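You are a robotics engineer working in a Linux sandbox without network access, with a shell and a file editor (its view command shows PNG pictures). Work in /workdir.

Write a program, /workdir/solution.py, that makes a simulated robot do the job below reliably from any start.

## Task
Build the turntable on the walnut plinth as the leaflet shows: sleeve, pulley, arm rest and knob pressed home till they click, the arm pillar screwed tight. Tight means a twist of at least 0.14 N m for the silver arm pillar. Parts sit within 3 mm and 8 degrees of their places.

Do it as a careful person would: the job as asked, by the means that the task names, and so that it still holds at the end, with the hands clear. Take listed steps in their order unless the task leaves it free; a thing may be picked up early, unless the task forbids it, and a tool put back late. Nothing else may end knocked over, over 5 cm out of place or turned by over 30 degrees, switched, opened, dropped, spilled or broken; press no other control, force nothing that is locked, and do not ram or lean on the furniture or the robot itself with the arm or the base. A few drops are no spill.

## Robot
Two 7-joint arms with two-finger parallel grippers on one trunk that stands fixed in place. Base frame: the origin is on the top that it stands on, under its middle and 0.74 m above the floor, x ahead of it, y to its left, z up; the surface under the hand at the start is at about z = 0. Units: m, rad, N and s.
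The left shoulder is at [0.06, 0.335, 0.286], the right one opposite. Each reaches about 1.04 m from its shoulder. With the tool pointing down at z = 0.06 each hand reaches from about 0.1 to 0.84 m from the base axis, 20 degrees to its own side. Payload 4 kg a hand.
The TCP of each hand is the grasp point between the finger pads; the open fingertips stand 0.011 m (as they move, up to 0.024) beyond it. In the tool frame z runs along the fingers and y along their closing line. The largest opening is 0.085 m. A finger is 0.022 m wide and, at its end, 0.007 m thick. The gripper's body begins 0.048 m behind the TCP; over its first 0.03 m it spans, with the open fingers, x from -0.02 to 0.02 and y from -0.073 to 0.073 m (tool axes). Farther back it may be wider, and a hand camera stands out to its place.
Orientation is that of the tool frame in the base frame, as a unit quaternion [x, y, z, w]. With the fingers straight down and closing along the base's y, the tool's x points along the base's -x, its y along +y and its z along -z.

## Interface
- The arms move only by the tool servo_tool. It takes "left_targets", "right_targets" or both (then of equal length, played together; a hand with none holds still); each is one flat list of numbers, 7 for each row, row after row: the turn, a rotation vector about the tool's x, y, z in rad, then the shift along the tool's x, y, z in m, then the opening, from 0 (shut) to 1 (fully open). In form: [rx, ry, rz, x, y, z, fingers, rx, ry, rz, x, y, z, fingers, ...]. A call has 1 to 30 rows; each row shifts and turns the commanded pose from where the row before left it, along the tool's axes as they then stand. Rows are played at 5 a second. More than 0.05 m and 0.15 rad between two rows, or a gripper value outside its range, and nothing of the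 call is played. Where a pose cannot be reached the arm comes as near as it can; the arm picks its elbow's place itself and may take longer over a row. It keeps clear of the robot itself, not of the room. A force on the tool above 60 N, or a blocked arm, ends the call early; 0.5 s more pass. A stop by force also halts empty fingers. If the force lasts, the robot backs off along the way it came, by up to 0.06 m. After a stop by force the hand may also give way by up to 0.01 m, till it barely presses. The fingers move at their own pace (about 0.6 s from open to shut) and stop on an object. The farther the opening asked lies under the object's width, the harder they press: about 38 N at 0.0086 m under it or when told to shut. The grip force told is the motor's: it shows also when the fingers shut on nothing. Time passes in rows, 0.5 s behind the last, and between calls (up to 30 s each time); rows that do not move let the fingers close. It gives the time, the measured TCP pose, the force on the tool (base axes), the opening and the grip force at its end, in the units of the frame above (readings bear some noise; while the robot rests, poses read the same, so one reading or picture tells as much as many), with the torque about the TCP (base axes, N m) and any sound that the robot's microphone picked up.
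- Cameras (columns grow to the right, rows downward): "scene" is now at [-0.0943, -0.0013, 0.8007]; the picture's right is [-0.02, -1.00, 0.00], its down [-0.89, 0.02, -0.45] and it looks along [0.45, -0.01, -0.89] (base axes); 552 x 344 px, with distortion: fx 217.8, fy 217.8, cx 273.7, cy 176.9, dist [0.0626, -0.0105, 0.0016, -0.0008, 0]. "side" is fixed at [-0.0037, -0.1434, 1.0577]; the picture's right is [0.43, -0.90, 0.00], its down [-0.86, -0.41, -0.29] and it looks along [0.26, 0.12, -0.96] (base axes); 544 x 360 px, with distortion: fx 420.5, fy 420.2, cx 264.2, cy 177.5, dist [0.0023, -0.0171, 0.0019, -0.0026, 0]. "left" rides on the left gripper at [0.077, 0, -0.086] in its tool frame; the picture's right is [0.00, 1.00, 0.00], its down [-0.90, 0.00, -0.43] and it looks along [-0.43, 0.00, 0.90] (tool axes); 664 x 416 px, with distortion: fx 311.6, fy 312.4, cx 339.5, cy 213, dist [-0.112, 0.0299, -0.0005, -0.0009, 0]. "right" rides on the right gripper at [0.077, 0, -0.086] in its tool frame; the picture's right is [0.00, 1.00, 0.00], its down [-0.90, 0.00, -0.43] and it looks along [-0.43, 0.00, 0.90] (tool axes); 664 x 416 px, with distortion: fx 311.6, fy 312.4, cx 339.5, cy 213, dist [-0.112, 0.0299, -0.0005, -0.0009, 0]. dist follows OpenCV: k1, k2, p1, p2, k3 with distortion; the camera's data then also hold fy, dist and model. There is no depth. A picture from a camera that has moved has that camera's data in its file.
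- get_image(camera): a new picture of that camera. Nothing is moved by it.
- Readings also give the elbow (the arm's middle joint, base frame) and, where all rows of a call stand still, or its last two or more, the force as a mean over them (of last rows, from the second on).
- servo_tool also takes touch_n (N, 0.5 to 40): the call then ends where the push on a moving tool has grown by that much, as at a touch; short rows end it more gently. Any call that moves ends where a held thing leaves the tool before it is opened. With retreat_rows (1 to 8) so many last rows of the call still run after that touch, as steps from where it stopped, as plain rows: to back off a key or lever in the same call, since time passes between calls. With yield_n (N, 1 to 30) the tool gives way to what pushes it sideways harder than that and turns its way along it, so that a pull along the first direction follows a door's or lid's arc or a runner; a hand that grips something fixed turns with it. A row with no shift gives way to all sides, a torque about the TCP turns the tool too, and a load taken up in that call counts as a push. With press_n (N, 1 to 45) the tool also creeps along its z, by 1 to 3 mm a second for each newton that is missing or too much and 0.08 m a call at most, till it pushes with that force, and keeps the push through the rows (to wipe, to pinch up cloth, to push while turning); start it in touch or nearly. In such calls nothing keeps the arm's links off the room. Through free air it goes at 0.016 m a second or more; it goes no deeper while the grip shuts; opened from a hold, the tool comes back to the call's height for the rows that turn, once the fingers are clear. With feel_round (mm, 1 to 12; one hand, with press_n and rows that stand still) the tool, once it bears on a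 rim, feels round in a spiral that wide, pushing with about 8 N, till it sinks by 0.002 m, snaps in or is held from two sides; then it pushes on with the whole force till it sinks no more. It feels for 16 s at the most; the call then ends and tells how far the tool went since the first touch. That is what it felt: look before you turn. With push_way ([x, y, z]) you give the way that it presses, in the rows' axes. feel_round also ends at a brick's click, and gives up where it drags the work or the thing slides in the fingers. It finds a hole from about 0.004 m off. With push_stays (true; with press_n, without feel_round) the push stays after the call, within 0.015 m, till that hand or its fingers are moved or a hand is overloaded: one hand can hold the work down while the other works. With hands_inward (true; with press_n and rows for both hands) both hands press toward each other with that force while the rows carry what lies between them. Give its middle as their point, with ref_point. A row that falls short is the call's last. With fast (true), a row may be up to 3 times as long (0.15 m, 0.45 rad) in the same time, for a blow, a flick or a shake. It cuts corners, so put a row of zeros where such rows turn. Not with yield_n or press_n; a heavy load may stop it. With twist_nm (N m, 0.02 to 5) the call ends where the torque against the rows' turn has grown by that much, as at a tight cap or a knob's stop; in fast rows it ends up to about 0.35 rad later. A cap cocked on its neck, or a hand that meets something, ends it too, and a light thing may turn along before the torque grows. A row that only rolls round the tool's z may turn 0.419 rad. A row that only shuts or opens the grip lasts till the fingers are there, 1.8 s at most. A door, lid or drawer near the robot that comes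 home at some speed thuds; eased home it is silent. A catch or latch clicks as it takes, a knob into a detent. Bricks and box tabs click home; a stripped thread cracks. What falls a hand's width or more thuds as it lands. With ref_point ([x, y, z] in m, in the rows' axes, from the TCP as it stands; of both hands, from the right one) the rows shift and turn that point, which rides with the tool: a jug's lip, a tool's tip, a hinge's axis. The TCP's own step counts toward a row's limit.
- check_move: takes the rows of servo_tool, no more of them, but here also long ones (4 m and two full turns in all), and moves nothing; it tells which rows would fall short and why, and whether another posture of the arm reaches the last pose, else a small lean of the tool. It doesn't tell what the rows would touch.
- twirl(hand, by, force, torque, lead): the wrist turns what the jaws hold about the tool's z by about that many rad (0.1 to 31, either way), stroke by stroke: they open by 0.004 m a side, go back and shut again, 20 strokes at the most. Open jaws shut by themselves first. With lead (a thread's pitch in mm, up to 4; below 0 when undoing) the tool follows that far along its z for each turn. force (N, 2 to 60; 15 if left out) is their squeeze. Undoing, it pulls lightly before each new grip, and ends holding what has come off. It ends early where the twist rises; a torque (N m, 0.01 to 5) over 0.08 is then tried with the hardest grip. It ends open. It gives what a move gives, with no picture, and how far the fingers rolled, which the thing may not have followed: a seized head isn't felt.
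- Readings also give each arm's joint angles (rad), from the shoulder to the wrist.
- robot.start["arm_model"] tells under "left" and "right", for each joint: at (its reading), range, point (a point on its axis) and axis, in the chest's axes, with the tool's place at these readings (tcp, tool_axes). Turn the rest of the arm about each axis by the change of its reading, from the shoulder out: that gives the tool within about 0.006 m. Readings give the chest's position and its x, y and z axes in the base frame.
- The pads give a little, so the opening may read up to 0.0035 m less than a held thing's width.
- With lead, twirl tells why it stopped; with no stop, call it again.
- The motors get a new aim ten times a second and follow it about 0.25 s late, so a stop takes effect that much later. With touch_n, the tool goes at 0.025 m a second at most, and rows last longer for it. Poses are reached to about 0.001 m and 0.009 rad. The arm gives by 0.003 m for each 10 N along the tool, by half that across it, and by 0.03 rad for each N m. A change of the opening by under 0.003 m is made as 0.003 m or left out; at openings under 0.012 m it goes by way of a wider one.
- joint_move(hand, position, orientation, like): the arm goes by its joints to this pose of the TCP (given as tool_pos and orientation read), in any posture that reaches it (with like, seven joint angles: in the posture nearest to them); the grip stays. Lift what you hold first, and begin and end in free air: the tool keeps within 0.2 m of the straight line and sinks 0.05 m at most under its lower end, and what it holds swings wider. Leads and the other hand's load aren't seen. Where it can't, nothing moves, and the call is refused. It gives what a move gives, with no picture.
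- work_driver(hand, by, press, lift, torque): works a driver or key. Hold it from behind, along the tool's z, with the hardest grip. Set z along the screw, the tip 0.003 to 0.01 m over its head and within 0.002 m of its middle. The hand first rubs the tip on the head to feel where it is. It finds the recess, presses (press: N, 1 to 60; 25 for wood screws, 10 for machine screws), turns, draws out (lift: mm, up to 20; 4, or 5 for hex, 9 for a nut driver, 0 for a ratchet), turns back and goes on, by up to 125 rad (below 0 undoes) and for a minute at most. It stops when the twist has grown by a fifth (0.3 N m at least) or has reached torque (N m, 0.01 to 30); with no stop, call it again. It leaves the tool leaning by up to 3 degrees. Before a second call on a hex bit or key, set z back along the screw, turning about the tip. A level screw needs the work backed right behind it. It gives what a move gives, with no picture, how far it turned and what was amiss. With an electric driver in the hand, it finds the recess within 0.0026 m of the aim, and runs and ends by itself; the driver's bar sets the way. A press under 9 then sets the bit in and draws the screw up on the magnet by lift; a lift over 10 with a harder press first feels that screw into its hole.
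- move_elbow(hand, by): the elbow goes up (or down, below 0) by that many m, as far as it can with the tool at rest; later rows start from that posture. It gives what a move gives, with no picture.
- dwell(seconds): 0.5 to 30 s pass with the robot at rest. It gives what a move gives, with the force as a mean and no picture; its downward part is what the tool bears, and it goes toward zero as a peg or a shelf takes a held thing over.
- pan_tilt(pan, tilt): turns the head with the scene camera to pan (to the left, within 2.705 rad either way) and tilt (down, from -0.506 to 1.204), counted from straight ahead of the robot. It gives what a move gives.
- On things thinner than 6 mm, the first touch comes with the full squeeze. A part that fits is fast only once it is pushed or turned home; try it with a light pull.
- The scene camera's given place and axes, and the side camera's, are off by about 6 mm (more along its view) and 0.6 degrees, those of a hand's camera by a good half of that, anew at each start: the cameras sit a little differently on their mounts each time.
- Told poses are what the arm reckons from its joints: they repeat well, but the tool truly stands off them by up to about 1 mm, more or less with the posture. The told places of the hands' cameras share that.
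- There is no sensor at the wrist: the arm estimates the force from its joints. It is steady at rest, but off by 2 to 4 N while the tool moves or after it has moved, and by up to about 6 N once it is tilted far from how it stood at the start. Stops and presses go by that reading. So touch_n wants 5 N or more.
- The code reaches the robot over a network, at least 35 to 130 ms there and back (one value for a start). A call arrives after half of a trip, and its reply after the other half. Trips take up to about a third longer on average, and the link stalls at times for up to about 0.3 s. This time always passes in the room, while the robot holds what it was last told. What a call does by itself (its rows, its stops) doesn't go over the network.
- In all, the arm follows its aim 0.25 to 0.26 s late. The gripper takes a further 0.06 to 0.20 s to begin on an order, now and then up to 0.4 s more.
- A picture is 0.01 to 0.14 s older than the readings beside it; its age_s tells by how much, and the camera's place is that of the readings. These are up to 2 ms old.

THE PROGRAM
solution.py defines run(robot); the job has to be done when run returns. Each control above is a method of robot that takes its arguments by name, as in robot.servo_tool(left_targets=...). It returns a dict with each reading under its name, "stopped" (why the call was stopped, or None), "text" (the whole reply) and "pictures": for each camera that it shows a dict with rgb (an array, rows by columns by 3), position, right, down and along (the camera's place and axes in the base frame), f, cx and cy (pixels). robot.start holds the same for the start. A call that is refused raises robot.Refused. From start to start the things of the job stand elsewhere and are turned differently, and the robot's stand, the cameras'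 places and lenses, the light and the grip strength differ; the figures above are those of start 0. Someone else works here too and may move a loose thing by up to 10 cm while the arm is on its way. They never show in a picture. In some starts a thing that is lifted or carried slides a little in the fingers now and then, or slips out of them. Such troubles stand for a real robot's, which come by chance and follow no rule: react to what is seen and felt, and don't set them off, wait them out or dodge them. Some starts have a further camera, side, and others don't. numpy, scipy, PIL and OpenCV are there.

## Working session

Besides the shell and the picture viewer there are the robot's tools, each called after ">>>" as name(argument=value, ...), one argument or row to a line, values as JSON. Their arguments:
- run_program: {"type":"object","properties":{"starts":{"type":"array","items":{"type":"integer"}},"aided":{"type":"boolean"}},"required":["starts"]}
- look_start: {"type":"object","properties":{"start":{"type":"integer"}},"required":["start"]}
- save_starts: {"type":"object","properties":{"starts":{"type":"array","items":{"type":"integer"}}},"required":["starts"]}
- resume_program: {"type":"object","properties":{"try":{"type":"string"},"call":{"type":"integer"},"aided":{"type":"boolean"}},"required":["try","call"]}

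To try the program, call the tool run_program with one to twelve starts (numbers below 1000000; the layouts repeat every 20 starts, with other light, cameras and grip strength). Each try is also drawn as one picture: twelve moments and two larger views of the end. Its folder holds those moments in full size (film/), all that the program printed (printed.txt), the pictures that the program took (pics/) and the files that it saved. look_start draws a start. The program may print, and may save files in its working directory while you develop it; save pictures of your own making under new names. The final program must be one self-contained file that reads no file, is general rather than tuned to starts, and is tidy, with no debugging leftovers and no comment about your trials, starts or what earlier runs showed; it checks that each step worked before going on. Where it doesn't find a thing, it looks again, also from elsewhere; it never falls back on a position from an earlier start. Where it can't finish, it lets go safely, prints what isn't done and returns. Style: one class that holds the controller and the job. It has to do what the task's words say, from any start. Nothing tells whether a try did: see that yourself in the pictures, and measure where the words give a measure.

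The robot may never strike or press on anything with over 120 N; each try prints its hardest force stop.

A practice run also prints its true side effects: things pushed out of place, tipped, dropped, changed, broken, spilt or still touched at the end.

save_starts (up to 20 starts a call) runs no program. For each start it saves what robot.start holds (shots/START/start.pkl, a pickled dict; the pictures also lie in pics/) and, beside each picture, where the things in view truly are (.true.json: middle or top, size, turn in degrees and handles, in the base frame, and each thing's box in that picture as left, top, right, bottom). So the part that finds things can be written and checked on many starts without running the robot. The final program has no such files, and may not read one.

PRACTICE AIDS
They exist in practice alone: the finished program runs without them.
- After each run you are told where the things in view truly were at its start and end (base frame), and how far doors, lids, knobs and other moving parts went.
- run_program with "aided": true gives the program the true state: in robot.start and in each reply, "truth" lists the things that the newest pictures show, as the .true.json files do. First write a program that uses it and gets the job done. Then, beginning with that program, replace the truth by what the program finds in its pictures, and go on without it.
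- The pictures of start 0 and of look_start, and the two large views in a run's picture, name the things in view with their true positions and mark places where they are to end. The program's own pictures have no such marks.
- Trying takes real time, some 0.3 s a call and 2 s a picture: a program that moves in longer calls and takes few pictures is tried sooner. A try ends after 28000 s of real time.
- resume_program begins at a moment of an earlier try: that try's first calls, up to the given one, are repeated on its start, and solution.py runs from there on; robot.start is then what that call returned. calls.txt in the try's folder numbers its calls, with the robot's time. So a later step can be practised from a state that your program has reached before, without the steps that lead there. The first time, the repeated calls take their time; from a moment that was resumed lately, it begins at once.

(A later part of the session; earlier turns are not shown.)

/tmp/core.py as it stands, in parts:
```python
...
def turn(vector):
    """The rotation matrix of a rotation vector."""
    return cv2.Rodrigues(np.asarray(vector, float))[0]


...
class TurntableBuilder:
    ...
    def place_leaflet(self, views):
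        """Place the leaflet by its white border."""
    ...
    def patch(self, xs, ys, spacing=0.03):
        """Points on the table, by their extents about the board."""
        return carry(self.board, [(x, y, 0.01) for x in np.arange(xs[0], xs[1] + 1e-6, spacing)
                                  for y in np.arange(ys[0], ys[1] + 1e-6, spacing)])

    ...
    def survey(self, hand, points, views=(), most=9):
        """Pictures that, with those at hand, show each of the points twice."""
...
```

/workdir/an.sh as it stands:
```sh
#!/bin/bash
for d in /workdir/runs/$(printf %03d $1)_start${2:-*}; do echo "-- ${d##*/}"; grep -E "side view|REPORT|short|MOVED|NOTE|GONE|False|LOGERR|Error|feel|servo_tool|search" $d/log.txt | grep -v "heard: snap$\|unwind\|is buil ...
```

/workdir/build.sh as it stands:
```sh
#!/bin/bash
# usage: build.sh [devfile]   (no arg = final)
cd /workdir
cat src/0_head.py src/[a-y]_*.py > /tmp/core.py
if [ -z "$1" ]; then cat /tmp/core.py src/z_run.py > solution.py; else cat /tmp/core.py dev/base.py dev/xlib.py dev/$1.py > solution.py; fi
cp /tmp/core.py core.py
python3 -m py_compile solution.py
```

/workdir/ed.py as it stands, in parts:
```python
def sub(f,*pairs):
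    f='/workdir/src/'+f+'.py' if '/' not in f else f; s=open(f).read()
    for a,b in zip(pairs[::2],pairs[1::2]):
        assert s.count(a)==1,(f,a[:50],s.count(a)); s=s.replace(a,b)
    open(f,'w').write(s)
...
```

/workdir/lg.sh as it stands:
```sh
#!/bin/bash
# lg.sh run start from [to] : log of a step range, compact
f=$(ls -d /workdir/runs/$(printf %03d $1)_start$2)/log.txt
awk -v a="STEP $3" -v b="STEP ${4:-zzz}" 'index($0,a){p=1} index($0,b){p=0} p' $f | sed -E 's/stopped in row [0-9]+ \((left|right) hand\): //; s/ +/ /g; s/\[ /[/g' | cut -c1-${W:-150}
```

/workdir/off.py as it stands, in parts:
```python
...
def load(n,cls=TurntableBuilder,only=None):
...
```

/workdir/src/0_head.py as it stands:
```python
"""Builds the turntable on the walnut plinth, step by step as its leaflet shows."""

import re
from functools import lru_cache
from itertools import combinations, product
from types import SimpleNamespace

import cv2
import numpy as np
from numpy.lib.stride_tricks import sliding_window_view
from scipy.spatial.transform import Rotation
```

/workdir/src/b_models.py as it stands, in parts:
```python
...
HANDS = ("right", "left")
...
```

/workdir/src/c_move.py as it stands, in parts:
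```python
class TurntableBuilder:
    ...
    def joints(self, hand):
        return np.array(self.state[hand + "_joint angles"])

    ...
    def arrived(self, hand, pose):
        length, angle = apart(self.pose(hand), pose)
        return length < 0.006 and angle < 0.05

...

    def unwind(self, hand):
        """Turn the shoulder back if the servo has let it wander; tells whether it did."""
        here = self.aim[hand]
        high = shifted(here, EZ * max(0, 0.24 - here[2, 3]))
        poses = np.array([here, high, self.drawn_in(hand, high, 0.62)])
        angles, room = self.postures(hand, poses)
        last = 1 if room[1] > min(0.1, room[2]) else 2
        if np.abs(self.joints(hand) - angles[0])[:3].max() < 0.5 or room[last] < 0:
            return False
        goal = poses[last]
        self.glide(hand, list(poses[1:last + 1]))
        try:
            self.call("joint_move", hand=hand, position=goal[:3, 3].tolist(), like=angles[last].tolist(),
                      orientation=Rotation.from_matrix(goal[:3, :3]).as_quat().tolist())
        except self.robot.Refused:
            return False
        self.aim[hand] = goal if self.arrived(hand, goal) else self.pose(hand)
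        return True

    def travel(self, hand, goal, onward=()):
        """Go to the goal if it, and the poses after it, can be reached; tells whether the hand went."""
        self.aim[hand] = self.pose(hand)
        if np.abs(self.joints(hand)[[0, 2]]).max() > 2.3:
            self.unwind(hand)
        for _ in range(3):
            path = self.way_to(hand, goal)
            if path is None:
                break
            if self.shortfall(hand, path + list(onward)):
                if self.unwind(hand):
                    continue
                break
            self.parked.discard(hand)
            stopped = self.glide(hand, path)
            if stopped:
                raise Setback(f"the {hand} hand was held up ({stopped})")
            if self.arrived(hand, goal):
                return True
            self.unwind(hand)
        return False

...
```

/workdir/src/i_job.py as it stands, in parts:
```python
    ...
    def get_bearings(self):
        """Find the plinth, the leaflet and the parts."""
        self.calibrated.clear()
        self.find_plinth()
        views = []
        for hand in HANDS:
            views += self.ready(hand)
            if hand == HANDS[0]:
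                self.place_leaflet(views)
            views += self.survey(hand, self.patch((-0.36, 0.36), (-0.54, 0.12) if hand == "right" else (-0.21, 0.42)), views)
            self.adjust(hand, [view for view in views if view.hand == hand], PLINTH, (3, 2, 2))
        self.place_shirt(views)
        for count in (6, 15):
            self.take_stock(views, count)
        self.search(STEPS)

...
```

```bash
cd /workdir; export OMP_NUM_THREADS=1 OPENBLAS_NUM_THREADS=1; cat > e1.py <<'E'
from ed import *
sub('c_move.py','''    def unwind(self, hand):''','''    def wound(self, hand):
        """Whether the servo has rolled the upper arm over, which leaves the shoulder little way to turn."""
        return abs(self.joints(hand)[0]) > 2.3 or abs(self.joints(hand)[2]) > 1.55

    def unwind(self, hand):''',
'''        if np.abs(self.joints(hand)[[0, 2]]).max() > 2.3:
            self.unwind(hand)
        for _ in range(3):
''','''        if self.wound(hand):
            self.unwind(hand)
        for turns_left in (2, 1, 0):
''',
'''            if self.arrived(hand, goal):
                return True
            self.unwind(hand)
''','''            # The arm unwinds only with an empty hand, so that has to be done before it takes anything.
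            if self.arrived(hand, goal) and not (turns_left and len(onward) and self.wound(hand) and not self.load[hand]):
                return True
            self.unwind(hand)
''')
sub('i_job.py','''            if hand == HANDS[0]:
                self.place_leaflet(views)
            views += self.survey(hand, self.patch((-0.36, 0.36), (-0.54, 0.12) if hand == "right" else (-0.21, 0.42)), views)
''','''            self.place_leaflet(views)
            views += self.survey(hand, self.patch((-0.36, 0.36), (-0.54, 0.12) if hand == "right" else (-0.21, 0.42)), views)
            self.place_leaflet(views)
''')
E
cat ed.py; python3 e1.py; cat lf.py; grep -n "LEAFLET\|SURROUND" src/b_models.py
```

```text
def sub(f,*pairs):
    f='/workdir/src/'+f+'.py' if '/' not in f else f; s=open(f).read()
    for a,b in zip(pairs[::2],pairs[1::2]):
        assert s.count(a)==1,(f,a[:50],s.count(a)); s=s.replace(a,b)
    open(f,'w').write(s)
def between(f,a,b,new):
    f='/workdir/src/'+f+'.py' if '/' not in f else f; s=open(f).read(); i=s.index(a); j=s.index(b,i+1) if b else len(s); open(f,'w').write(s[:i]+new+s[j:])
from off import *
import sys,os
if not os.path.exists('leaf_set.pkl') or 'new' in sys.argv:
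    S=[]
    for f in sorted(glob.glob('runs/02[1-9]_*/dump.pkl')+glob.glob('runs/03[0-9]_*/dump.pkl')):
        d=pickle.load(open(f,'rb')); r=f.split('/')[1]
        sh=[s for s in d['shots'][:30] if s['tag'] in('cal','survey')]
        if len(sh)>8 and 'leaflet' in sh[-1]['truth']: S.append(r); d['shots']=sh; pickle.dump(d,open(f'/tmp/leaf_{r}.pkl','wb'))
    pickle.dump(S,open('leaf_set.pkl','wb'))
S=pickle.load(open('leaf_set.pkl','rb'))
def get(r):
    d=pickle.load(open(f'/tmp/leaf_{r}.pkl','rb'))
    d['start']['pictures']={h:dict(f=311.6,cx=339.5,cy=213,rgb=np.zeros((416,664,3))) for h in HANDS}
    b=TurntableBuilder(Fake(d['start']))
    for k,v in d.items():
        if k not in('shots','start'): setattr(b,k,v)
    V=[]
    for s in d['shots']:
        im=cv2.GaussianBlur(s['rgb'].astype(np.float32),(0,0),0.7); V.append(SimpleNamespace(**s,image=im))
    t=V[-1].truth['leaflet']; R=turn(np.radians(t['yaw']+90)*EZ); L=frame(R,np.array(t['centre'])-R@(0.0965,0,0.133))
    return b,V,L
def E(p,L): return np.r_[(p-L)[:2,3]*1e3,np.degrees(turn_vector(p[:3,:3]@L[:3,:3].T)[2])].round(1)
if __name__=='__main__':
    for r in S:
        b,V,L=get(r); e0=E(b.leaflet,L); b.place_leaflet(V); print(r,e0,E(b.leaflet,L),carry(inverse(b.board),L[:3,3])*1e3)
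    b,V,L=get('025_start79')
    cv2.imwrite('v/a.png',grid([overlay(b,v,[(LEAFLET,b.leaflet),(LEAFLET,L,(0,0,255))],0.8) for v in V[:4]],2))
20:LEAFLET_LEAN = np.radians(30)
21:LEAFLET = model([block((-2, 0), (-210, 210), (4, 305), turn(LEAFLET_LEAN * EY))])
22:LEAFLET_STAND = [block((0, 193), (-210, 210), (0, 5)), block((45, 110), (-170, 170), (0, 80)),
30:SURROUNDINGS = [block((430, 900), (-900, 900), (0, 450)), block((-200, 450), (-1100, -770), (0, 600)),Traceback (most recent call last):
  File "/workdir/e1.py", line 2, in <module>
    sub('c_move.py','''    def unwind(self, hand):''','''    def wound(self, hand):
    ~~~^^^^^^^^^^^^^^^^^^^^^^^^^^^^^^^^^^^^^^^^^^^^^^^^^^^^^^^^^^^^^^^^^^^^^^^^^^^^
            """Whether the servo has rolled the upper arm over, which leaves the shoulder little way to turn."""
            ^^^^^^^^^^^^^^^^^^^^^^^^^^^^^^^^^^^^^^^^^^^^^^^^^^^^^^^^^^^^^^^^^^^^^^^^^^^^^^^^^^^^^^^^^^^^^^^^^^^^
    ...<16 lines>...
                self.unwind(hand)
                ^^^^^^^^^^^^^^^^^
    ''')
    ^^^^
  File "/workdir/ed.py", line 2, in sub
    f='/workdir/src/'+f+'.py' if '/' not in f else f; s=open(f).read()
                                                        ~~~~^^^
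FileNotFoundError: [Errno 2] No such file or directory: '/workdir/src/c_move.py.py'
```

```bash
cd /workdir; export OMP_NUM_THREADS=1 OPENBLAS_NUM_THREADS=1; sed -i "s/c_move.py/c_move/; s/i_job.py/i_job/" e1.py; python3 e1.py; ./build.sh a1; python3 lf.py
```

```text
021_start40 [ 0.6 -2.2  0.3] [ 0.6 -1.8  0.3] [169.43  10.76   0.  ]
021_start41 [-1.3  1.2  0.5] [-1.1 -0.   0.1] [150.15  15.01   0.  ]
021_start43 [ 1.5 -0.1 -0.2] [ 1.5 -0.2 -0.3] [156.5   36.19   0.  ]
021_start51 [ 0.8 -1.9  0.3] [ 0.7 -1.6  0.3] [166.35  16.57   0.  ]
023_start42 [-0.3 -1.1 -0. ] [-0.4  1.9 -0.8] [146.4 -10.9   0. ]
023_start44 [ 1.7  0.5 -0.3] [ 1.7  0.3 -0.3] [165.26  -3.29   0.  ]
023_start45 [-0.4 -2.9 -0.3] [-0.6  1.1 -0.1] [161.65   1.93   0.  ]
023_start46 [ 0.6 -0.7  0.2] [ 0.6  2.2 -0.6] [163.41  18.84   0.  ]
023_start47 [-0.3  1.2  0.2] [-0.2 -1.9  0.1] [161.25  -7.14   0.  ]
023_start48 [ 0.4  2.4 -0.5] [ 0.4 -1.1  0.1] [151.58  16.11   0.  ]
024_start49 [1.  0.5 0. ] [ 1.   0.4 -0. ] [157.01   8.56   0.  ]
024_start55 [ 0.1 -2.2  0.1] [ 0.1 -1.7  0.2] [154.86   7.72   0.  ]
024_start56 [-0.  -1.3  0.4] [-0.2  0.7  0.1] [155.18 -21.73   0.  ]
024_start57 [1.  1.1 0.5] [1.  0.  0.2] [163.02 -15.01   0.  ]
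024_start64 [ 1.1  3.6 -0.1] [ 1.   0.3 -0.2] [165.98  -6.29   0.  ]
024_start71 [ 0.2 -1.8  0.3] [ 0.2 -1.3  0.5] [166.81  16.3    0.  ]
025_start70 [-1.4 -1.4 -0.3] [-2.   0.2  0.1] [175.03   8.76   0.  ]
025_start72 [ 0.3 -0.3  0.5] [ 0.4 -0.8  0.3] [160.61  -5.2    0.  ]
025_start73 [-0.1  2.5  0.4] [ 0.3  0.6 -0.2] [160.71  20.36   0.  ]
025_start74 [ 0.4 -0.8  0.7] [-2.4 -1.2  0.7] [163.38  28.17   0.  ]
025_start78 [ 0.1 -1.6  0.8] [0.1 1.5 0.1] [172.94 -16.54   0.  ]
025_start79 [-35.   10.6  -0.5] [ 0.6 -0.3 -0.1] [166.43   0.32   0.  ]
```

```bash
cd /workdir; export OMP_NUM_THREADS=1 OPENBLAS_NUM_THREADS=1; (timeout 500 python3 emu.py 19 | tail -5) & (timeout 500 python3 emu.py 4 | tail -5); wait
```

```text
4 T341 looks69 bad0 cpu18 rest r8.9 put90 r5.7 r1.1 r1.1
19 T411 looks75 bad0 cpu22 pulley l12.0 put90 l5.8; hub l8.0 put124 r5.9; rest l9.1 put90 r5.4 r1.1 r1.1
```

>>> run_program(
  starts=[99,84,94,76,90,92],
  aided=true,
)

```text
start 99: the program ran to its end; ended at 909 s after 567 calls; force stops 0; side effects: none; picture: runs/029_start99/film.png
truly, at the start (base frame, m): walnut plinth middle [0.347, 0.13, 0.042], turned -90.0 degrees; rubber idler wheel middle [0.489, -0.26, 0.011], turned 114.0 degrees; brass counterweight middle [0.095, -0.044, 0.006], turned 84.0 degrees; yellow singles adapter middle [0.348, -0.273, 0.014], turned -18.0 degrees; black record weight middle [0.085, -0.237, 0.014], turned 141.0 degrees; cream drive hub middle [0.523, -0.137, 0.023], turned -142.0 degrees; spoked platter middle [0.335, 0.43, 0.022], turned -90.0 degrees; tonearm middle [0.349, -0.065, 0.033], turned -90.0 degrees; brass bearing sleeve middle [0.205, -0.071, 0.023], turned 165.0 degrees; brass motor pulley middle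 [0.489, -0.012, 0.008], turned 47.0 degrees; black arm rest middle [0.238, -0.311, 0.01], turned -23.0 degrees; teal speed knob middle [0.21, 0.018, 0.018], turned -178.0 degrees; silver arm pillar middle [0.3, -0.19, 0.033], turned -90.0 degrees; turntable leaflet middle [0.61, 0.13, 0.133], turned -90.0 degrees; turntable project board middle [0.335, 0.13, 0.017], turned -90.0 degrees; yellow t-shirt middle [0.384, -0.4, 0.035], its own corners (two of the hem, then the upper outer ends) [[0.303, -0.395, 0.002], [0.379, -0.377, 0.001], [0.4, -0.498, 0.001], [0.323, -0.327, 0.003]], the middle of its top edge [0.476, -0.453, 0.002], 17% lying open
truly, at the end (base frame, m): walnut plinth middle [0.347, 0.13, 0.042], turned -90.0 degrees; rubber idler wheel middle [0.382, 0.193, 0.068], turned 162.0 degrees; brass counterweight middle [0.434, 0.017, 0.098], turned -36.0 degrees; yellow singles adapter middle [0.355, 0.157, 0.095], turned 12.0 degrees; black record weight middle [0.355, 0.157, 0.114], turned 156.0 degrees; cream drive hub middle [0.355, 0.157, 0.077], turned 82.0 degrees; spoked platter middle [0.355, 0.157, 0.085], turned -90.0 degrees; tonearm middle [0.349, 0.018, 0.097], turned -91.0 degrees; brass bearing sleeve middle [0.355, 0.157, 0.049], turned -149.0 degrees; brass motor pulley middle [0.398, 0.214, 0.062], turned -139.0 degrees; black arm rest middle [0.317, 0.018, 0.07], turned 89.0 degrees; teal speed knob middle [0.267, 0.25, 0.06], turned -178.0 degrees; silver arm pillar middle [0.405, 0.018, 0.075], turned -60.0 degrees; yellow t-shirt middle [0.384, -0.4, 0.035], its own corners (two of the hem, then the upper outer ends) [[0.303, -0.395, 0.002], [0.379, -0.377, 0.001], [0.4, -0.498, 0.001], [0.323, -0.327, 0.003]], the middle of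 its top edge [0.476, -0.453, 0.002], 17% lying open; green shorts middle [0.364, 0.664, 0.033], its own corners (two of the hem, then the upper outer ends) [[0.354, 0.618, 0.001], [0.484, 0.627, 0.001], [0.483, 0.732, 0.006], [0.334, 0.757, 0.002]], the middle of its top edge [0.44, 0.684, 0.001], 18% lying open
truly, parts that move: filament printer bed slides from 0 (shut) to 130 (open) mm: 0 at the start, 0 to 0 on the way, 0 at the end; filament printer start key slides from 0 (shut) to 3 (open) mm: -0 at the start, -0 to -0 on the way, -0 at the end; filament printer power switch slides from 0 (shut) to 14 (open) mm: 0 at the start, 0 to 0 on the way, 0 at the end
The turntable is built.

start 84: the program ran to its end; ended at 857 s after 523 calls; force stops 0; side effects: none; picture: runs/029_start84/film.png
truly, at the start (base frame, m): walnut plinth middle [0.347, 0.03, 0.042], turned -90.0 degrees; rubber idler wheel middle [0.316, -0.363, 0.015], turned 17.0 degrees; brass counterweight middle [0.19, -0.028, 0.013], turned -8.0 degrees; yellow singles adapter middle [0.609, -0.236, 0.005], turned -156.0 degrees; black record weight middle [0.433, -0.358, 0.023], turned -165.0 degrees; cream drive hub middle [0.5, -0.254, 0.037], turned 12.0 degrees; spoked platter middle [0.335, 0.33, 0.022], turned -90.0 degrees; tonearm middle [0.349, -0.165, 0.033], turned -90.0 degrees; brass bearing sleeve middle [0.203, -0.134, 0.023], turned -171.0 degrees; brass motor pulley middle [0.2, -0.381, 0.017], turned -138.0 degrees; black arm rest middle [0.372, -0.373, 0.017], turned -48.0 degrees; teal speed knob middle [0.185, -0.178, 0.014], turned -94.0 degrees; silver arm pillar middle [0.3, -0.29, 0.033], turned -90.0 degrees; turntable leaflet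 middle [0.609, 0.028, 0.133], turned -89.0 degrees; yellow t-shirt middle [0.384, -0.5, 0.035], its own corners (two of the hem, then the upper outer ends) [[0.303, -0.495, 0.002], [0.379, -0.477, 0.001], [0.4, -0.598, 0.001], [0.323, -0.427, 0.003]], the middle of its top edge [0.476, -0.553, 0.002], 17% lying open; turntable project board middle [0.335, 0.03, 0.017], turned -90.0 degrees
truly, at the end (base frame, m): walnut plinth middle [0.347, 0.03, 0.042], turned -90.0 degrees; rubber idler wheel middle [0.382, 0.093, 0.068], turned 16.0 degrees; brass counterweight middle [0.434, -0.083, 0.098], turned 29.0 degrees; yellow singles adapter middle [0.356, 0.057, 0.095], turned -111.0 degrees; black record weight middle [0.356, 0.058, 0.114], turned -105.0 degrees; cream drive hub middle [0.356, 0.057, 0.077], turned 12.0 degrees; spoked platter middle [0.356, 0.057, 0.085], turned -89.0 degrees; tonearm middle [0.349, -0.082, 0.097], turned -91.0 degrees; brass bearing sleeve middle [0.355, 0.057, 0.049], turned -141.0 degrees; brass motor pulley middle [0.398, 0.114, 0.062], turned -153.0 degrees; black arm rest middle [0.317, -0.082, 0.07], turned 90.0 degrees; teal speed knob middle [0.267, 0.15, 0.06], turned -80.0 degrees; silver arm pillar middle [0.405, -0.082, 0.075], turned -75.0 degrees; green shorts middle [0.364, 0.564, 0.033], its own corners (two of the hem, then the upper outer ends) [[0.354, 0.518, 0.001], [0.484, 0.527, 0.001], [0.483, 0.632, 0.006], [0.334, 0.657, 0.002]], the middle of its top edge [0.44, 0.584, 0.001], 18% lying open; yellow t-shirt middle [0.384, -0.5, 0.035], its own corners (two of the hem, then the upper outer ends) [[0.303, -0.495, 0.002], [0.379, -0.477, 0.001], [0.4, -0.598, 0.001], [0.323, -0.427, 0.003]], the middle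 of its top edge [0.476, -0.553, 0.002], 17% lying open
truly, parts that move: filament printer bed slides from 0 (shut) to 130 (open) mm: 0 at the start, 0 to 0 on the way, 0 at the end; filament printer start key slides from 0 (shut) to 3 (open) mm: -0 at the start, -0 to -0 on the way, -0 at the end; filament printer power switch slides from 0 (shut) to 14 (open) mm: 0 at the start, 0 to 0 on the way, 0 at the end; filament printer print head slides from 0 (shut) to 200 (open) mm: 0 at the start, 0 to 0 on the way, 0 at the end
The turntable is built.

start 94: the program ran to its end; ended at 1050 s after 613 calls; force stops 0; side effects: none; picture: runs/029_start94/film.png
truly, at the start (base frame, m): walnut plinth middle [0.347, -0.07, 0.042], turned -90.0 degrees; brass counterweight middle [0.081, -0.211, 0.006], turned -158.0 degrees; yellow singles adapter middle [0.474, -0.454, 0.014], turned -105.0 degrees; black record weight middle [0.37, -0.455, 0.023], turned -90.0 degrees; cream drive hub middle [0.466, -0.34, 0.046], turned -157.0 degrees; spoked platter middle [0.335, 0.23, 0.022], turned -90.0 degrees; tonearm middle [0.349, -0.265, 0.033], turned -90.0 degrees; brass bearing sleeve middle [0.16, -0.218, 0.014], turned 154.0 degrees; brass motor pulley middle [0.204, -0.394, 0.017], turned -141.0 degrees; black arm rest middle [0.271, -0.47, 0.017], turned -74.0 degrees; teal speed knob middle [0.279, -0.328, 0.018], turned 25.0 degrees; silver arm pillar middle [0.3, -0.39, 0.033], turned -90.0 degrees; turntable leaflet middle [0.606, -0.046, 0.133], turned -93.0 degrees; yellow t-shirt middle [0.384, -0.6, 0.035], its own corners (two of the hem, then the upper outer ends) [[0.303, -0.595, 0.002], [0.379, -0.577, 0.001], [0.4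, -0.698, 0.001], [0.323, -0.527, 0.003]], the middle of its top edge [0.476, -0.653, 0.002], 17% lying open; turntable project board middle [0.335, -0.07, 0.017], turned -90.0 degrees
truly, at the end (base frame, m): walnut plinth middle [0.347, -0.07, 0.042], turned -90.0 degrees; rubber idler wheel middle [0.382, -0.008, 0.068], turned 52.0 degrees; brass counterweight middle [0.433, -0.182, 0.098], turned -156.0 degrees; yellow singles adapter middle [0.355, -0.043, 0.095], turned -46.0 degrees; black record weight middle [0.355, -0.043, 0.114], turned -30.0 degrees; cream drive hub middle [0.355, -0.043, 0.077], turned -113.0 degrees; spoked platter middle [0.355, -0.043, 0.085], turned -90.0 degrees; tonearm middle [0.348, -0.182, 0.097], turned -90.0 degrees; brass bearing sleeve middle [0.355, -0.043, 0.049], turned 173.0 degrees; brass motor pulley middle [0.398, 0.014, 0.062], turned -152.0 degrees; black arm rest middle [0.317, -0.182, 0.07], turned -90.0 degrees; teal speed knob middle [0.267, 0.05, 0.06], turned 35.0 degrees; silver arm pillar middle [0.405, -0.182, 0.075], turned -21.0 degrees; yellow t-shirt middle [0.384, -0.6, 0.035], its own corners (two of the hem, then the upper outer ends) [[0.303, -0.595, 0.002], [0.379, -0.577, 0.001], [0.4, -0.698, 0.001], [0.323, -0.527, 0.003]], the middle of its top edge [0.476, -0.653, 0.002], 17% lying open; green shorts middle [0.364, 0.464, 0.033], its own corners (two of the hem, then the upper outer ends) [[0.354, 0.418, 0.001], [0.484, 0.427, 0.001], [0.483, 0.532, 0.006], [0.334, 0.557, 0.002]], the middle of its top edge [0.44, 0.484, 0.001], 18% lying open
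truly, parts that move: filament printer bed slides from 0 (shut) to 130 (open) mm: 0 at the start, 0 to 0 on the way, 0 at the end
Setback: the pillar slipped out of the fingers.
Setback: the jaws did not get the pillar.
The turntable is built.

start 76: the program ran to its end; ended at 1257 s after 749 calls; force stops 0; side effects: none; picture: runs/029_start76/film.png
truly, at the start (base frame, m): walnut plinth middle [0.347, -0.27, 0.042], turned -90.0 degrees; rubber idler wheel middle [0.191, -0.731, 0.006], turned -131.0 degrees; brass counterweight middle [0.344, -0.526, 0.015], turned -148.0 degrees; yellow singles adapter middle [0.029, -0.555, 0.005], turned 97.0 degrees; black record weight middle [0.442, -0.653, 0.023], turned 88.0 degrees; cream drive hub middle [0.466, -0.545, 0.038], turned -33.0 degrees; spoked platter middle [0.335, 0.03, 0.022], turned -90.0 degrees; tonearm middle [0.349, -0.465, 0.033], turned -90.0 degrees; brass bearing sleeve middle [0.131, -0.237, 0.014], turned -177.0 degrees; brass motor pulley middle [0.51, -0.566, 0.008], turned 32.0 degrees; black arm rest middle [0.232, -0.584, 0.017], turned -89.0 degrees; teal speed knob middle [0.051, -0.435, 0.009], turned -65.0 degrees; silver arm pillar middle [0.3, -0.59, 0.033], turned -90.0 degrees; turntable leaflet middle [0.599, -0.287, 0.133], turned -87.0 degrees; turntable project board middle [0.335, -0.27, 0.017], turned -90.0 degrees; filament printer power switch middle [0.802, 0.002, 0.105], slid to 0.0 (shut 0.0, open 0.014)
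truly, at the end (base frame, m): 
truly, parts that move: filament printer power switch slides from 0 (shut) to 14 (open) mm: 0 at the start, 0 to 0 on the way, 0 at the end; filament printer start key slides from 0 (shut) to 3 (open) mm: -0 at the start, -0 to -0 on the way, -0 at the end; filament printer bed slides from 0 (shut) to 130 (open) mm: 0 at the start, 0 to 0 on the way, 0 at the end
Setback: the pillar is no longer where it was.
Setback: the pillar slipped out of the fingers.
Setback: the rest does not go in.
Setback: the rest does not sit in the fingers as it should.
Setback: the counterweight slipped out of the fingers.
Setback: the counterweight is not in its place.
Setback: no hand can bring the counterweight to its place.
Setback: no hand can bring the counterweight to its place.
Setback: the jaws did not get the counterweight.
Setback: no hand can bring the counterweight to its place.
Setback: no hand can bring the counterweight to its place.
Setback: no hand can bring the counterweight to its place.
Not done: counterweight, adapter, weight (no hand can bring the counterweight to its place).

start 90: the program ran to its end; ended at 1094 s after 670 calls; force stops 0; side effects: none; picture: runs/029_start90/film.png
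truly, at the start (base frame, m): walnut plinth middle [0.347, 0.08, 0.042], turned -90.0 degrees; rubber idler wheel middle [0.366, -0.281, 0.015], turned 103.0 degrees; brass counterweight middle [0.207, 0.02, 0.015], turned 34.0 degrees; yellow singles adapter middle [0.178, -0.424, 0.005], turned 97.0 degrees; black record weight middle [0.467, -0.314, 0.023], turned 159.0 degrees; cream drive hub middle [0.427, -0.201, 0.046], turned -40.0 degrees; spoked platter middle [0.335, 0.38, 0.022], turned -90.0 degrees; tonearm middle [0.349, -0.115, 0.033], turned -90.0 degrees; brass bearing sleeve middle [0.169, -0.205, 0.012], turned -144.0 degrees; brass motor pulley middle [0.49, -0.106, 0.008], turned -8.0 degrees; black arm rest middle [0.526, -0.181, 0.008], turned -34.0 degrees; teal speed knob middle [0.177, -0.116, 0.012], turned 99.0 degrees; silver arm pillar middle [0.3, -0.24, 0.033], turned -90.0 degrees; yellow t-shirt middle [0.384, -0.45, 0.035], its own corners (two of the hem, then the upper outer ends) [[0.303, -0.445, 0.002], [0.379, -0.427, 0.001], [0.4, -0.548, 0.001], [0.323, -0.377, 0.003]], the middle of its top edge [0.476, -0.503, 0.002], 17% lying open; turntable project board middle [0.335, 0.08, 0.017], turned -90.0 degrees; turntable leaflet middle [0.617, 0.089, 0.133], turned -90.0 degrees
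truly, at the end (base frame, m): walnut plinth middle [0.347, 0.08, 0.042], turned -90.0 degrees; rubber idler wheel middle [0.382, 0.143, 0.068], turned 147.0 degrees; brass counterweight middle [0.434, -0.032, 0.098], turned 49.0 degrees; yellow singles adapter middle [0.356, 0.107, 0.095], turned 111.0 degrees; black record weight middle [0.356, 0.107, 0.114], turned -146.0 degrees; cream drive hub middle [0.356, 0.107, 0.077], turned -26.0 degrees; spoked platter middle [0.356, 0.107, 0.085], turned -90.0 degrees; tonearm middle [0.349, -0.032, 0.097], turned -90.0 degrees; brass bearing sleeve middle [0.355, 0.107, 0.049], turned 40.0 degrees; brass motor pulley middle [0.398, 0.164, 0.062], turned 45.0 degrees; black arm rest middle [0.317, -0.032, 0.07], turned 90.0 degrees; teal speed knob middle [0.267, 0.2, 0.06], turned -75.0 degrees; silver arm pillar middle [0.405, -0.032, 0.075], turned -62.0 degrees; yellow t-shirt middle [0.384, -0.45, 0.035], its own corners (two of the hem, then the upper outer ends) [[0.303, -0.445, 0.002], [0.379, -0.427, 0.001], [0.4, -0.548, 0.001], [0.323, -0.377, 0.003]], the middle of its top edge [0.476, -0.503, 0.002], 17% lying open; green shorts middle [0.364, 0.614, 0.033], its own corners (two of the hem, then the upper outer ends) [[0.354, 0.568, 0.001], [0.484, 0.577, 0.001], [0.483, 0.682, 0.006], [0.334, 0.707, 0.002]], the middle of its top edge [0.44, 0.634, 0.001], 18% lying open
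truly, parts that move: filament printer bed slides from 0 (shut) to 130 (open) mm: 0 at the start, 0 to 0 on the way, 0 at the end
Setback: the idler does not go in.
Setback: the pillar slipped out of the fingers.
The turntable is built.

start 92: the program ran to its end; ended at 852 s after 510 calls; force stops 0; side effects: none; picture: runs/029_start92/film.png
truly, at the start (base frame, m): walnut plinth middle [0.347, 0.03, 0.042], turned -90.0 degrees; rubber idler wheel middle [0.441, -0.223, 0.015], turned -66.0 degrees; brass counterweight middle [0.372, -0.246, 0.015], turned -113.0 degrees; yellow singles adapter middle [0.61, -0.292, 0.005], turned -115.0 degrees; black record weight middle [0.247, -0.317, 0.023], turned 96.0 degrees; cream drive hub middle [0.435, -0.29, 0.048], turned -90.0 degrees; spoked platter middle [0.335, 0.33, 0.022], turned -90.0 degrees; tonearm middle [0.349, -0.165, 0.033], turned -90.0 degrees; brass bearing sleeve middle [0.162, -0.169, 0.014], turned 52.0 degrees; brass motor pulley middle [0.16, -0.377, 0.008], turned -179.0 degrees; black arm rest middle [0.293, -0.358, 0.017], turned 26.0 degrees; teal speed knob middle [0.213, -0.179, 0.018], turned 150.0 degrees; silver arm pillar middle [0.3, -0.29, 0.033], turned -90.0 degrees; turntable leaflet middle [0.604, 0.021, 0.133], turned -92.0 degrees; turntable project board middle [0.335, 0.03, 0.017], turned -90.0 degrees; yellow t-shirt middle [0.384, -0.5, 0.035], its own corners (two of the hem, then the upper outer ends) [[0.303, -0.495, 0.002], [0.379, -0.477, 0.001], [0.4, -0.598, 0.001], [0.323, -0.427, 0.003]], the middle of its top edge [0.476, -0.553, 0.002], 17% lying open
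truly, at the end (base frame, m): walnut plinth middle [0.347, 0.03, 0.042], turned -90.0 degrees; rubber idler wheel middle [0.382, 0.093, 0.068], turned -36.0 degrees; brass counterweight middle [0.433, -0.082, 0.098], turned -96.0 degrees; yellow singles adapter middle [0.356, 0.057, 0.095], turned -71.0 degrees; black record weight middle [0.356, 0.057, 0.114], turned 127.0 degrees; cream drive hub middle [0.356, 0.057, 0.077], turned -91.0 degrees; spoked platter middle [0.356, 0.057, 0.085], turned -90.0 degrees; tonearm middle [0.349, -0.082, 0.097], turned -90.0 degrees; brass bearing sleeve middle [0.355, 0.057, 0.049], turned 82.0 degrees; brass motor pulley middle [0.398, 0.114, 0.062], turned -61.0 degrees; black arm rest middle [0.317, -0.082, 0.07], turned 90.0 degrees; teal speed knob middle [0.267, 0.15, 0.06], turned -179.0 degrees; silver arm pillar middle [0.405, -0.082, 0.075], turned -76.0 degrees; green shorts middle [0.364, 0.564, 0.033], its own corners (two of the hem, then the upper outer ends) [[0.354, 0.518, 0.001], [0.484, 0.527, 0.001], [0.483, 0.632, 0.006], [0.334, 0.657, 0.002]], the middle of its top edge [0.44, 0.584, 0.001], 18% lying open; yellow t-shirt middle [0.384, -0.5, 0.035], its own corners (two of the hem, then the upper outer ends) [[0.303, -0.495, 0.002], [0.379, -0.477, 0.001], [0.4, -0.598, 0.001], [0.323, -0.427, 0.003]], the middle of its top edge [0.476, -0.553, 0.002], 17% lying open
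truly, parts that move: filament printer start key slides from 0 (shut) to 3 (open) mm: -0 at the start, -0 to -0 on the way, -0 at the end; filament printer bed slides from 0 (shut) to 130 (open) mm: 0 at the start, 0 to 0 on the way, 0 at the end; filament printer power switch slides from 0 (shut) to 14 (open) mm: 0 at the start, 0 to 0 on the way, 0 at the end
The turntable is built.
```

```bash
cd /workdir; ./an.sh 29; W=170 ./lg.sh 29 76 counterweight | grep -v unwind | head -80
```

```text
-- 029_start76
[v28] short right hand would fall short: (row 1: joint 6 at its end (1 is at the shoulder); short by 0.059 m a
[v48] there rest False 0.11 err[-1. 0.4 -0.3] tilt90/90
[v50] servo_tool r [34.3 63. 62. ] F [0.1, 1.7, 1.0] w 0.0359 the right tool went since the first touch: [-0.0
[v54] there pillar False -0.1 err[-47.5 39.5 -0.2] tilt0/0
[v54] REPORT Setback: the pillar is no longer where it was.
[v56] search ['pillar']
[v62] NOTE servo_tool stopped in (right hand): the held thing left the tool
[v62] REPORT Setback: the pillar slipped out of the fingers.
[v64] search ['pillar']
[v69] there rest False 0.2 err[-1. 0.4 -0.3] tilt90/90
[v82] side view True
[v83] servo_tool r [-31.3 -111.9 49.5] F [-1.4, 0.1, 4.8] w 0.0156 the right tool went since the first touch: 
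[v83] REPORT Setback: the rest does not go in.
[v86] side view False
[v86] REPORT Setback: the rest does not sit in the fingers as it should.
[v95] servo_tool l [-28.5 -110.4 41.1] F [-0.5, -1.3, 0.5] w 0.0156 the left tool went since the first touch: 
[v111] side view True
[v115] NOTE servo_tool stopped in (right hand): the held thing left the tool
[v115] REPORT Setback: the counterweight slipped out of the fingers.
[v115] NOTE servo_tool stopped in (right hand): the held thing left the tool
[v117] search ['counterweight']
[v124] NOTE servo_tool heard: thud
[v125] there counterweight False -0.05 err[-55.9 17.8 92.1] tilt0/180
[v127] inspect counterweight -0.0 GONE
[v127] REPORT Setback: the counterweight is not in its place.
[v129] search ['counterweight']
[v133] REPORT Setback: no hand can bring the counterweight to its place.
[v137] REPORT Setback: no hand can bring the counterweight to its place.
[v142] REPORT Setback: the jaws did not get the counterweight.
[v144] search ['counterweight']
[v149] REPORT Setback: no hand can bring the counterweight to its place.
[v153] REPORT Setback: no hand can bring the counterweight to its place.
[v157] REPORT Setback: no hand can bring the counterweight to its place.
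[v157] REPORT Not done: counterweight, adapter, weight (no hand can bring the counterweight to its place).
-- 029_start84
[v29] side view False
[v36] side view True
[v39] there rest False -0.26 err[-1.3 0.4 -0.3] tilt90/90
[v44] there rest False -0.14 err[-1.3 0.4 -0.3] tilt90/90
[v44] there pillar False 0.24 err[0.3 -0.5 -0.2] tilt0/0
[v49] there knob False 0.09 err[0.9 -0.8 -0.5] tilt34/31
[v49] there rest False -0.17 err[-1.3 0.4 -0.3] tilt90/90
-- 029_start90
[v27] there hub False -0.01 err[1.3 -0.2 -0.2] tilt0/0
[v30] there tonearm False 0.12 err[1.2 -0.4 0.4] tilt1/0
[v32] side view False
[v42] side view True
[v51] there counterweight False 0.13 err[0.7 -0.2 0. ] tilt0/0
[v51] there counterweight False 0.21 err[0.5 0.4 0. ] tilt0/0
[v51] search ['counterweight']
[v53] there tonearm False 0.09 err[1.2 -0.4 0.4] tilt1/0
[v57] REPORT Setback: the idler does not go in.
[v60] short left hand would fall short: (row 11: the arm would meet the other arm; short by 0.011 m and 0.035 
[v60] short left hand would fall short: (row 11: the arm would meet the other arm; short by 0.011 m and 0.035 
[v60] short left hand would fall short: (row 12: the arm would meet the other arm; short by 0.011 m and 0.035 
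[v60] short left hand would fall short: (row 11: the arm would meet the other arm; short by 0.011 m and 0.035 
[v60] short left hand would fall short: (row 12: the arm would meet the other arm; short by 0.011 m and 0.035 
[v60] short left hand would fall short: (row 12: the arm would meet the other arm; short by 0.011 m and 0.035 
[v60] side view False
[v63] there tonearm False 0.08 err[1.2 -0.4 0.4] tilt1/0
[v64] NOTE servo_tool stopped in (left hand): the held thing left the tool
[v64] REPORT Setback: the pillar slipped out of the fingers.
[v66] search ['pillar']
[v70] there counterweight False 0.18 err[0.6 0.3 0. ] tilt0/0
[v74] there rest False 0.2 err[2.2 -1. -0.3] tilt90/90
[v82] there tonearm False -0.01 err[1.2 -0.4 0.4] tilt1/0
[v91] side view True
[v101] there weight False -0.1 err[0.6 -0.8 0. ] tilt0/0
[v103] servo_tool l [57.4 -113. 84.1] F [-1.1, 0.0, 2.7] w 0.0239 the left tool went since the first touch: [-
[v108] MOVED tonearm [1. 1. 1.] 1
[v108] MOVED tonearm [-1. -1. -1.] 0
-- 029_start92
[v27] side view False
[v27] MOVED rest [-2. 0. 0.] 90
[v36] there rest False -0.16 err[2.3 0.3 -0.3] tilt90/90
[v41] there rest False -0.21 err[2.3 0.3 -0.3] tilt90/90
[v41] there rest False 0.1 err[3.4 2.8 -0.3] tilt90/90
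[v41] search ['rest']
[v46] servo_tool r [34.8 62.6 62.2] F [-3.2, -1.2, 2.2] w 0.0355 the right tool went since the first touch: [-
[v56] side view False
[v83] MOVED tonearm [1. 0. 3.] 3
[v83] MOVED tonearm [-1. -1. -3.] 0
-- 029_start94
[v26] there pillar False -0.13 err[-0.3 0.1 -0.2] tilt0/0
[v26] there rest False -0.12 err[-0.6 -0.1 -0.3] tilt90/90
[v28] side view False
[v36] there weight False 0.18 err[-0.4 -0. 0. ] tilt0/0
[v41] there rest False -0.04 err[-0.6 1.9 -0.3] tilt90/90
[v46] there rest False -0.17 err[-0.6 1.9 -0.3] tilt90/90
[v47] NOTE servo_tool heard: thud | stopped in (right hand): the held thing left the tool
[v47] REPORT Setback: the pillar slipped out of the fingers.
[v49] search ['pillar']
[v54] REPORT Setback: the jaws did not get the pillar.
[v56] search ['pillar']
[v72] there rest False 0.0 err[-0.6 0.9 -0.3] tilt90/90
[v74] short right hand would fall short: (row 22: joint 6 at its end (1 is at the shoulder); short by 0.021 m 
[v74] short right hand would fall short: (row 22: joint 6 at its end (1 is at the shoulder); short by 0.021 m 
[v74] short right hand would fall short: (row 22: joint 6 at its end (1 is at the shoulder); short by 0.021 m 
[v75] side view True
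[v101] MOVED tonearm [0. 0. 3.] 2
[v101] MOVED tonearm [-1. 0. -3.] 0
-- 029_start99
[v37] side view False
[576 1012s v112] == STEP counterweight
[582 1020s v114] inspect counterweight 1.08 err[-0.2 0.3 0. ] tilt0/0
[584 1023s v114] plan counterweight 6 r2.9/0>-0 [0. -0. 20.] 41
[585 1023s v115] there counterweight True 1.12 
[590 1029s v115] gripped r [-3.3 -255.7 9. ] F [-3.0, 2.3, 0.0] w 0.0257 
[591 1030s v115] NOTE servo_tool the held thing left the tool
[591 1030s v115] REPORT Setback: the counterweight slipped out of the fingers.
[592 1031s v115] NOTE servo_tool the held thing left the tool
[598 1037s v117] plinth [0.68 -0.82 0. ] plinth [-0.33 0.94 42. ] z[9. 75.] tilt0 yaw-90.0
[598 1037s v117] search ['counterweight']
[608 1049s v120] survey right 3
[608 1049s v120] finds counterweight 3 1.32/1
[608 1049s v120] stock missing []
[616 1064s v122] inspect counterweight 0.94 err[0.2 0.3 0. ] tilt0/0
[618 1070s v122] plan counterweight 6 r2.9/0>-0 [-0. 0. 20.] 41
[619 1070s v123] there counterweight True 1.14 
[624 1076s v123] gripped r [-3. -255.3 9. ] F [-0.6, 1.7, 0.1] w 0.0257 
[628 1079s v124] drift [-0.8 0.9 0.3] 0.64
[628 1079s v124] inhand [-0.4 -0.2 -0.2] [0. 0.4 -0. ] 0.68 err[-1.4 -0.5 -0.1] tilt1/1
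[632 1084s v124] lower25.0/6 r [87. -111.2 92.2] F [-0.5, 1.9, 1.5] w 0.025 touch
[633 1086s v124] NOTE servo_tool heard: thud
[637 1089s v125] drift [-0.5 1.2 0.6] 0.59
[637 1089s v125] there counterweight False -0.05 err[-55.9 17.8 92.1] tilt0/180
[643 1095s v127] inspect counterweight -0.0 GONE
[643 1095s v127] REPORT Setback: the counterweight is not in its place.
[650 1104s v129] plinth [-0.02 1.03 0. ] plinth [-0.31 -0.09 42. ] z[9. 75.] tilt0 yaw-90.0
[650 1104s v129] search ['counterweight']
[657 1111s v131] survey right 2
[657 1111s v131] finds counterweight 2 1.29/4
[657 1111s v131] stock missing []
[663 1118s v133] inspect counterweight 0.88 err[-0.2 0.4 0. ] tilt0/180
[663 1118s v133] plan counterweight 0 None None None
[663 1118s v133] plan counterweight 0 None None None
[663 1118s v133] REPORT Setback: no hand can bring the counterweight to its place.
[670 1129s v135] plinth [-0.33 -0.35 0. ] plinth [0.02 0.26 42. ] z[9. 75.] tilt0 yaw-90.0
[676 1139s v137] inspect counterweight 0.76 err[0.2 0.8 0. ] tilt0/180
[676 1139s v137] plan counterweight 0 None None None
[676 1139s v137] plan counterweight 0 None None None
[676 1139s v137] REPORT Setback: no hand can bring the counterweight to its place.
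[683 1150s v139] plinth [0.43 0.27 0. ] plinth [-0.41 -0. 42. ] z[9. 75.] tilt0 yaw-90.0
[689 1159s v141] inspect counterweight 0.78 err[-1. 0.8 4.4] tilt18/180
[692 1171s v141] plan counterweight 3 r4.1/13>15 [-0.5 0. 22.1] 41
[693 1171s v142] there counterweight True 0.25 
[698 1178s v142] REPORT Setback: the jaws did not get the counterweight.
[705 1187s v144] plinth [-0.23 -0.6 0. ] plinth [-0.19 0.6 42. ] z[9. 75.] tilt0 yaw-90.0
[705 1187s v144] search ['counterweight']
[715 1201s v147] survey right 3
[715 1201s v147] finds counterweight 3 1.19/1 0.00/317 0.00/328
[715 1201s v147] stock missing []
[721 1211s v149] inspect counterweight 0.89 err[-1.2 1. 0. ] tilt0/180
[721 1211s v149] plan counterweight 0 None None None
[721 1211s v149] plan counterweight 0 None None None
[721 1211s v149] REPORT Setback: no hand can bring the counterweight to its place.
[728 1223s v151] plinth [-0.16 0.24 0. ] plinth [-0.02 0.36 42. ] z[9. 75.] tilt0 yaw-90.0
[734 1230s v153] inspect counterweight 0.83 err[-0.8 0.4 0. ] tilt0/180
[734 1230s v153] plan counterweight 0 None None None
[734 1230s v153] plan counterweight 0 None None None
[734 1230s v153] REPORT Setback: no hand can bring the counterweight to its place.
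[741 1241s v155] plinth [0.12 -0.02 0. ] plinth [-0.15 0.38 42. ] z[9. 75.] tilt0 yaw-90.0
[747 1250s v157] inspect counterweight 0.92 err[-1.2 0.6 0. ] tilt0/180
[747 1250s v157] plan counterweight 0 None None None
[747 1250s v157] plan counterweight 0 None None None
[747 1250s v157] REPORT Setback: no hand can bring the counterweight to its place.
[747 1250s v157] REPORT Not done: counterweight, adapter, weight (no hand can bring the counterweight to its place).
[749 1257s v157] real 1774
```

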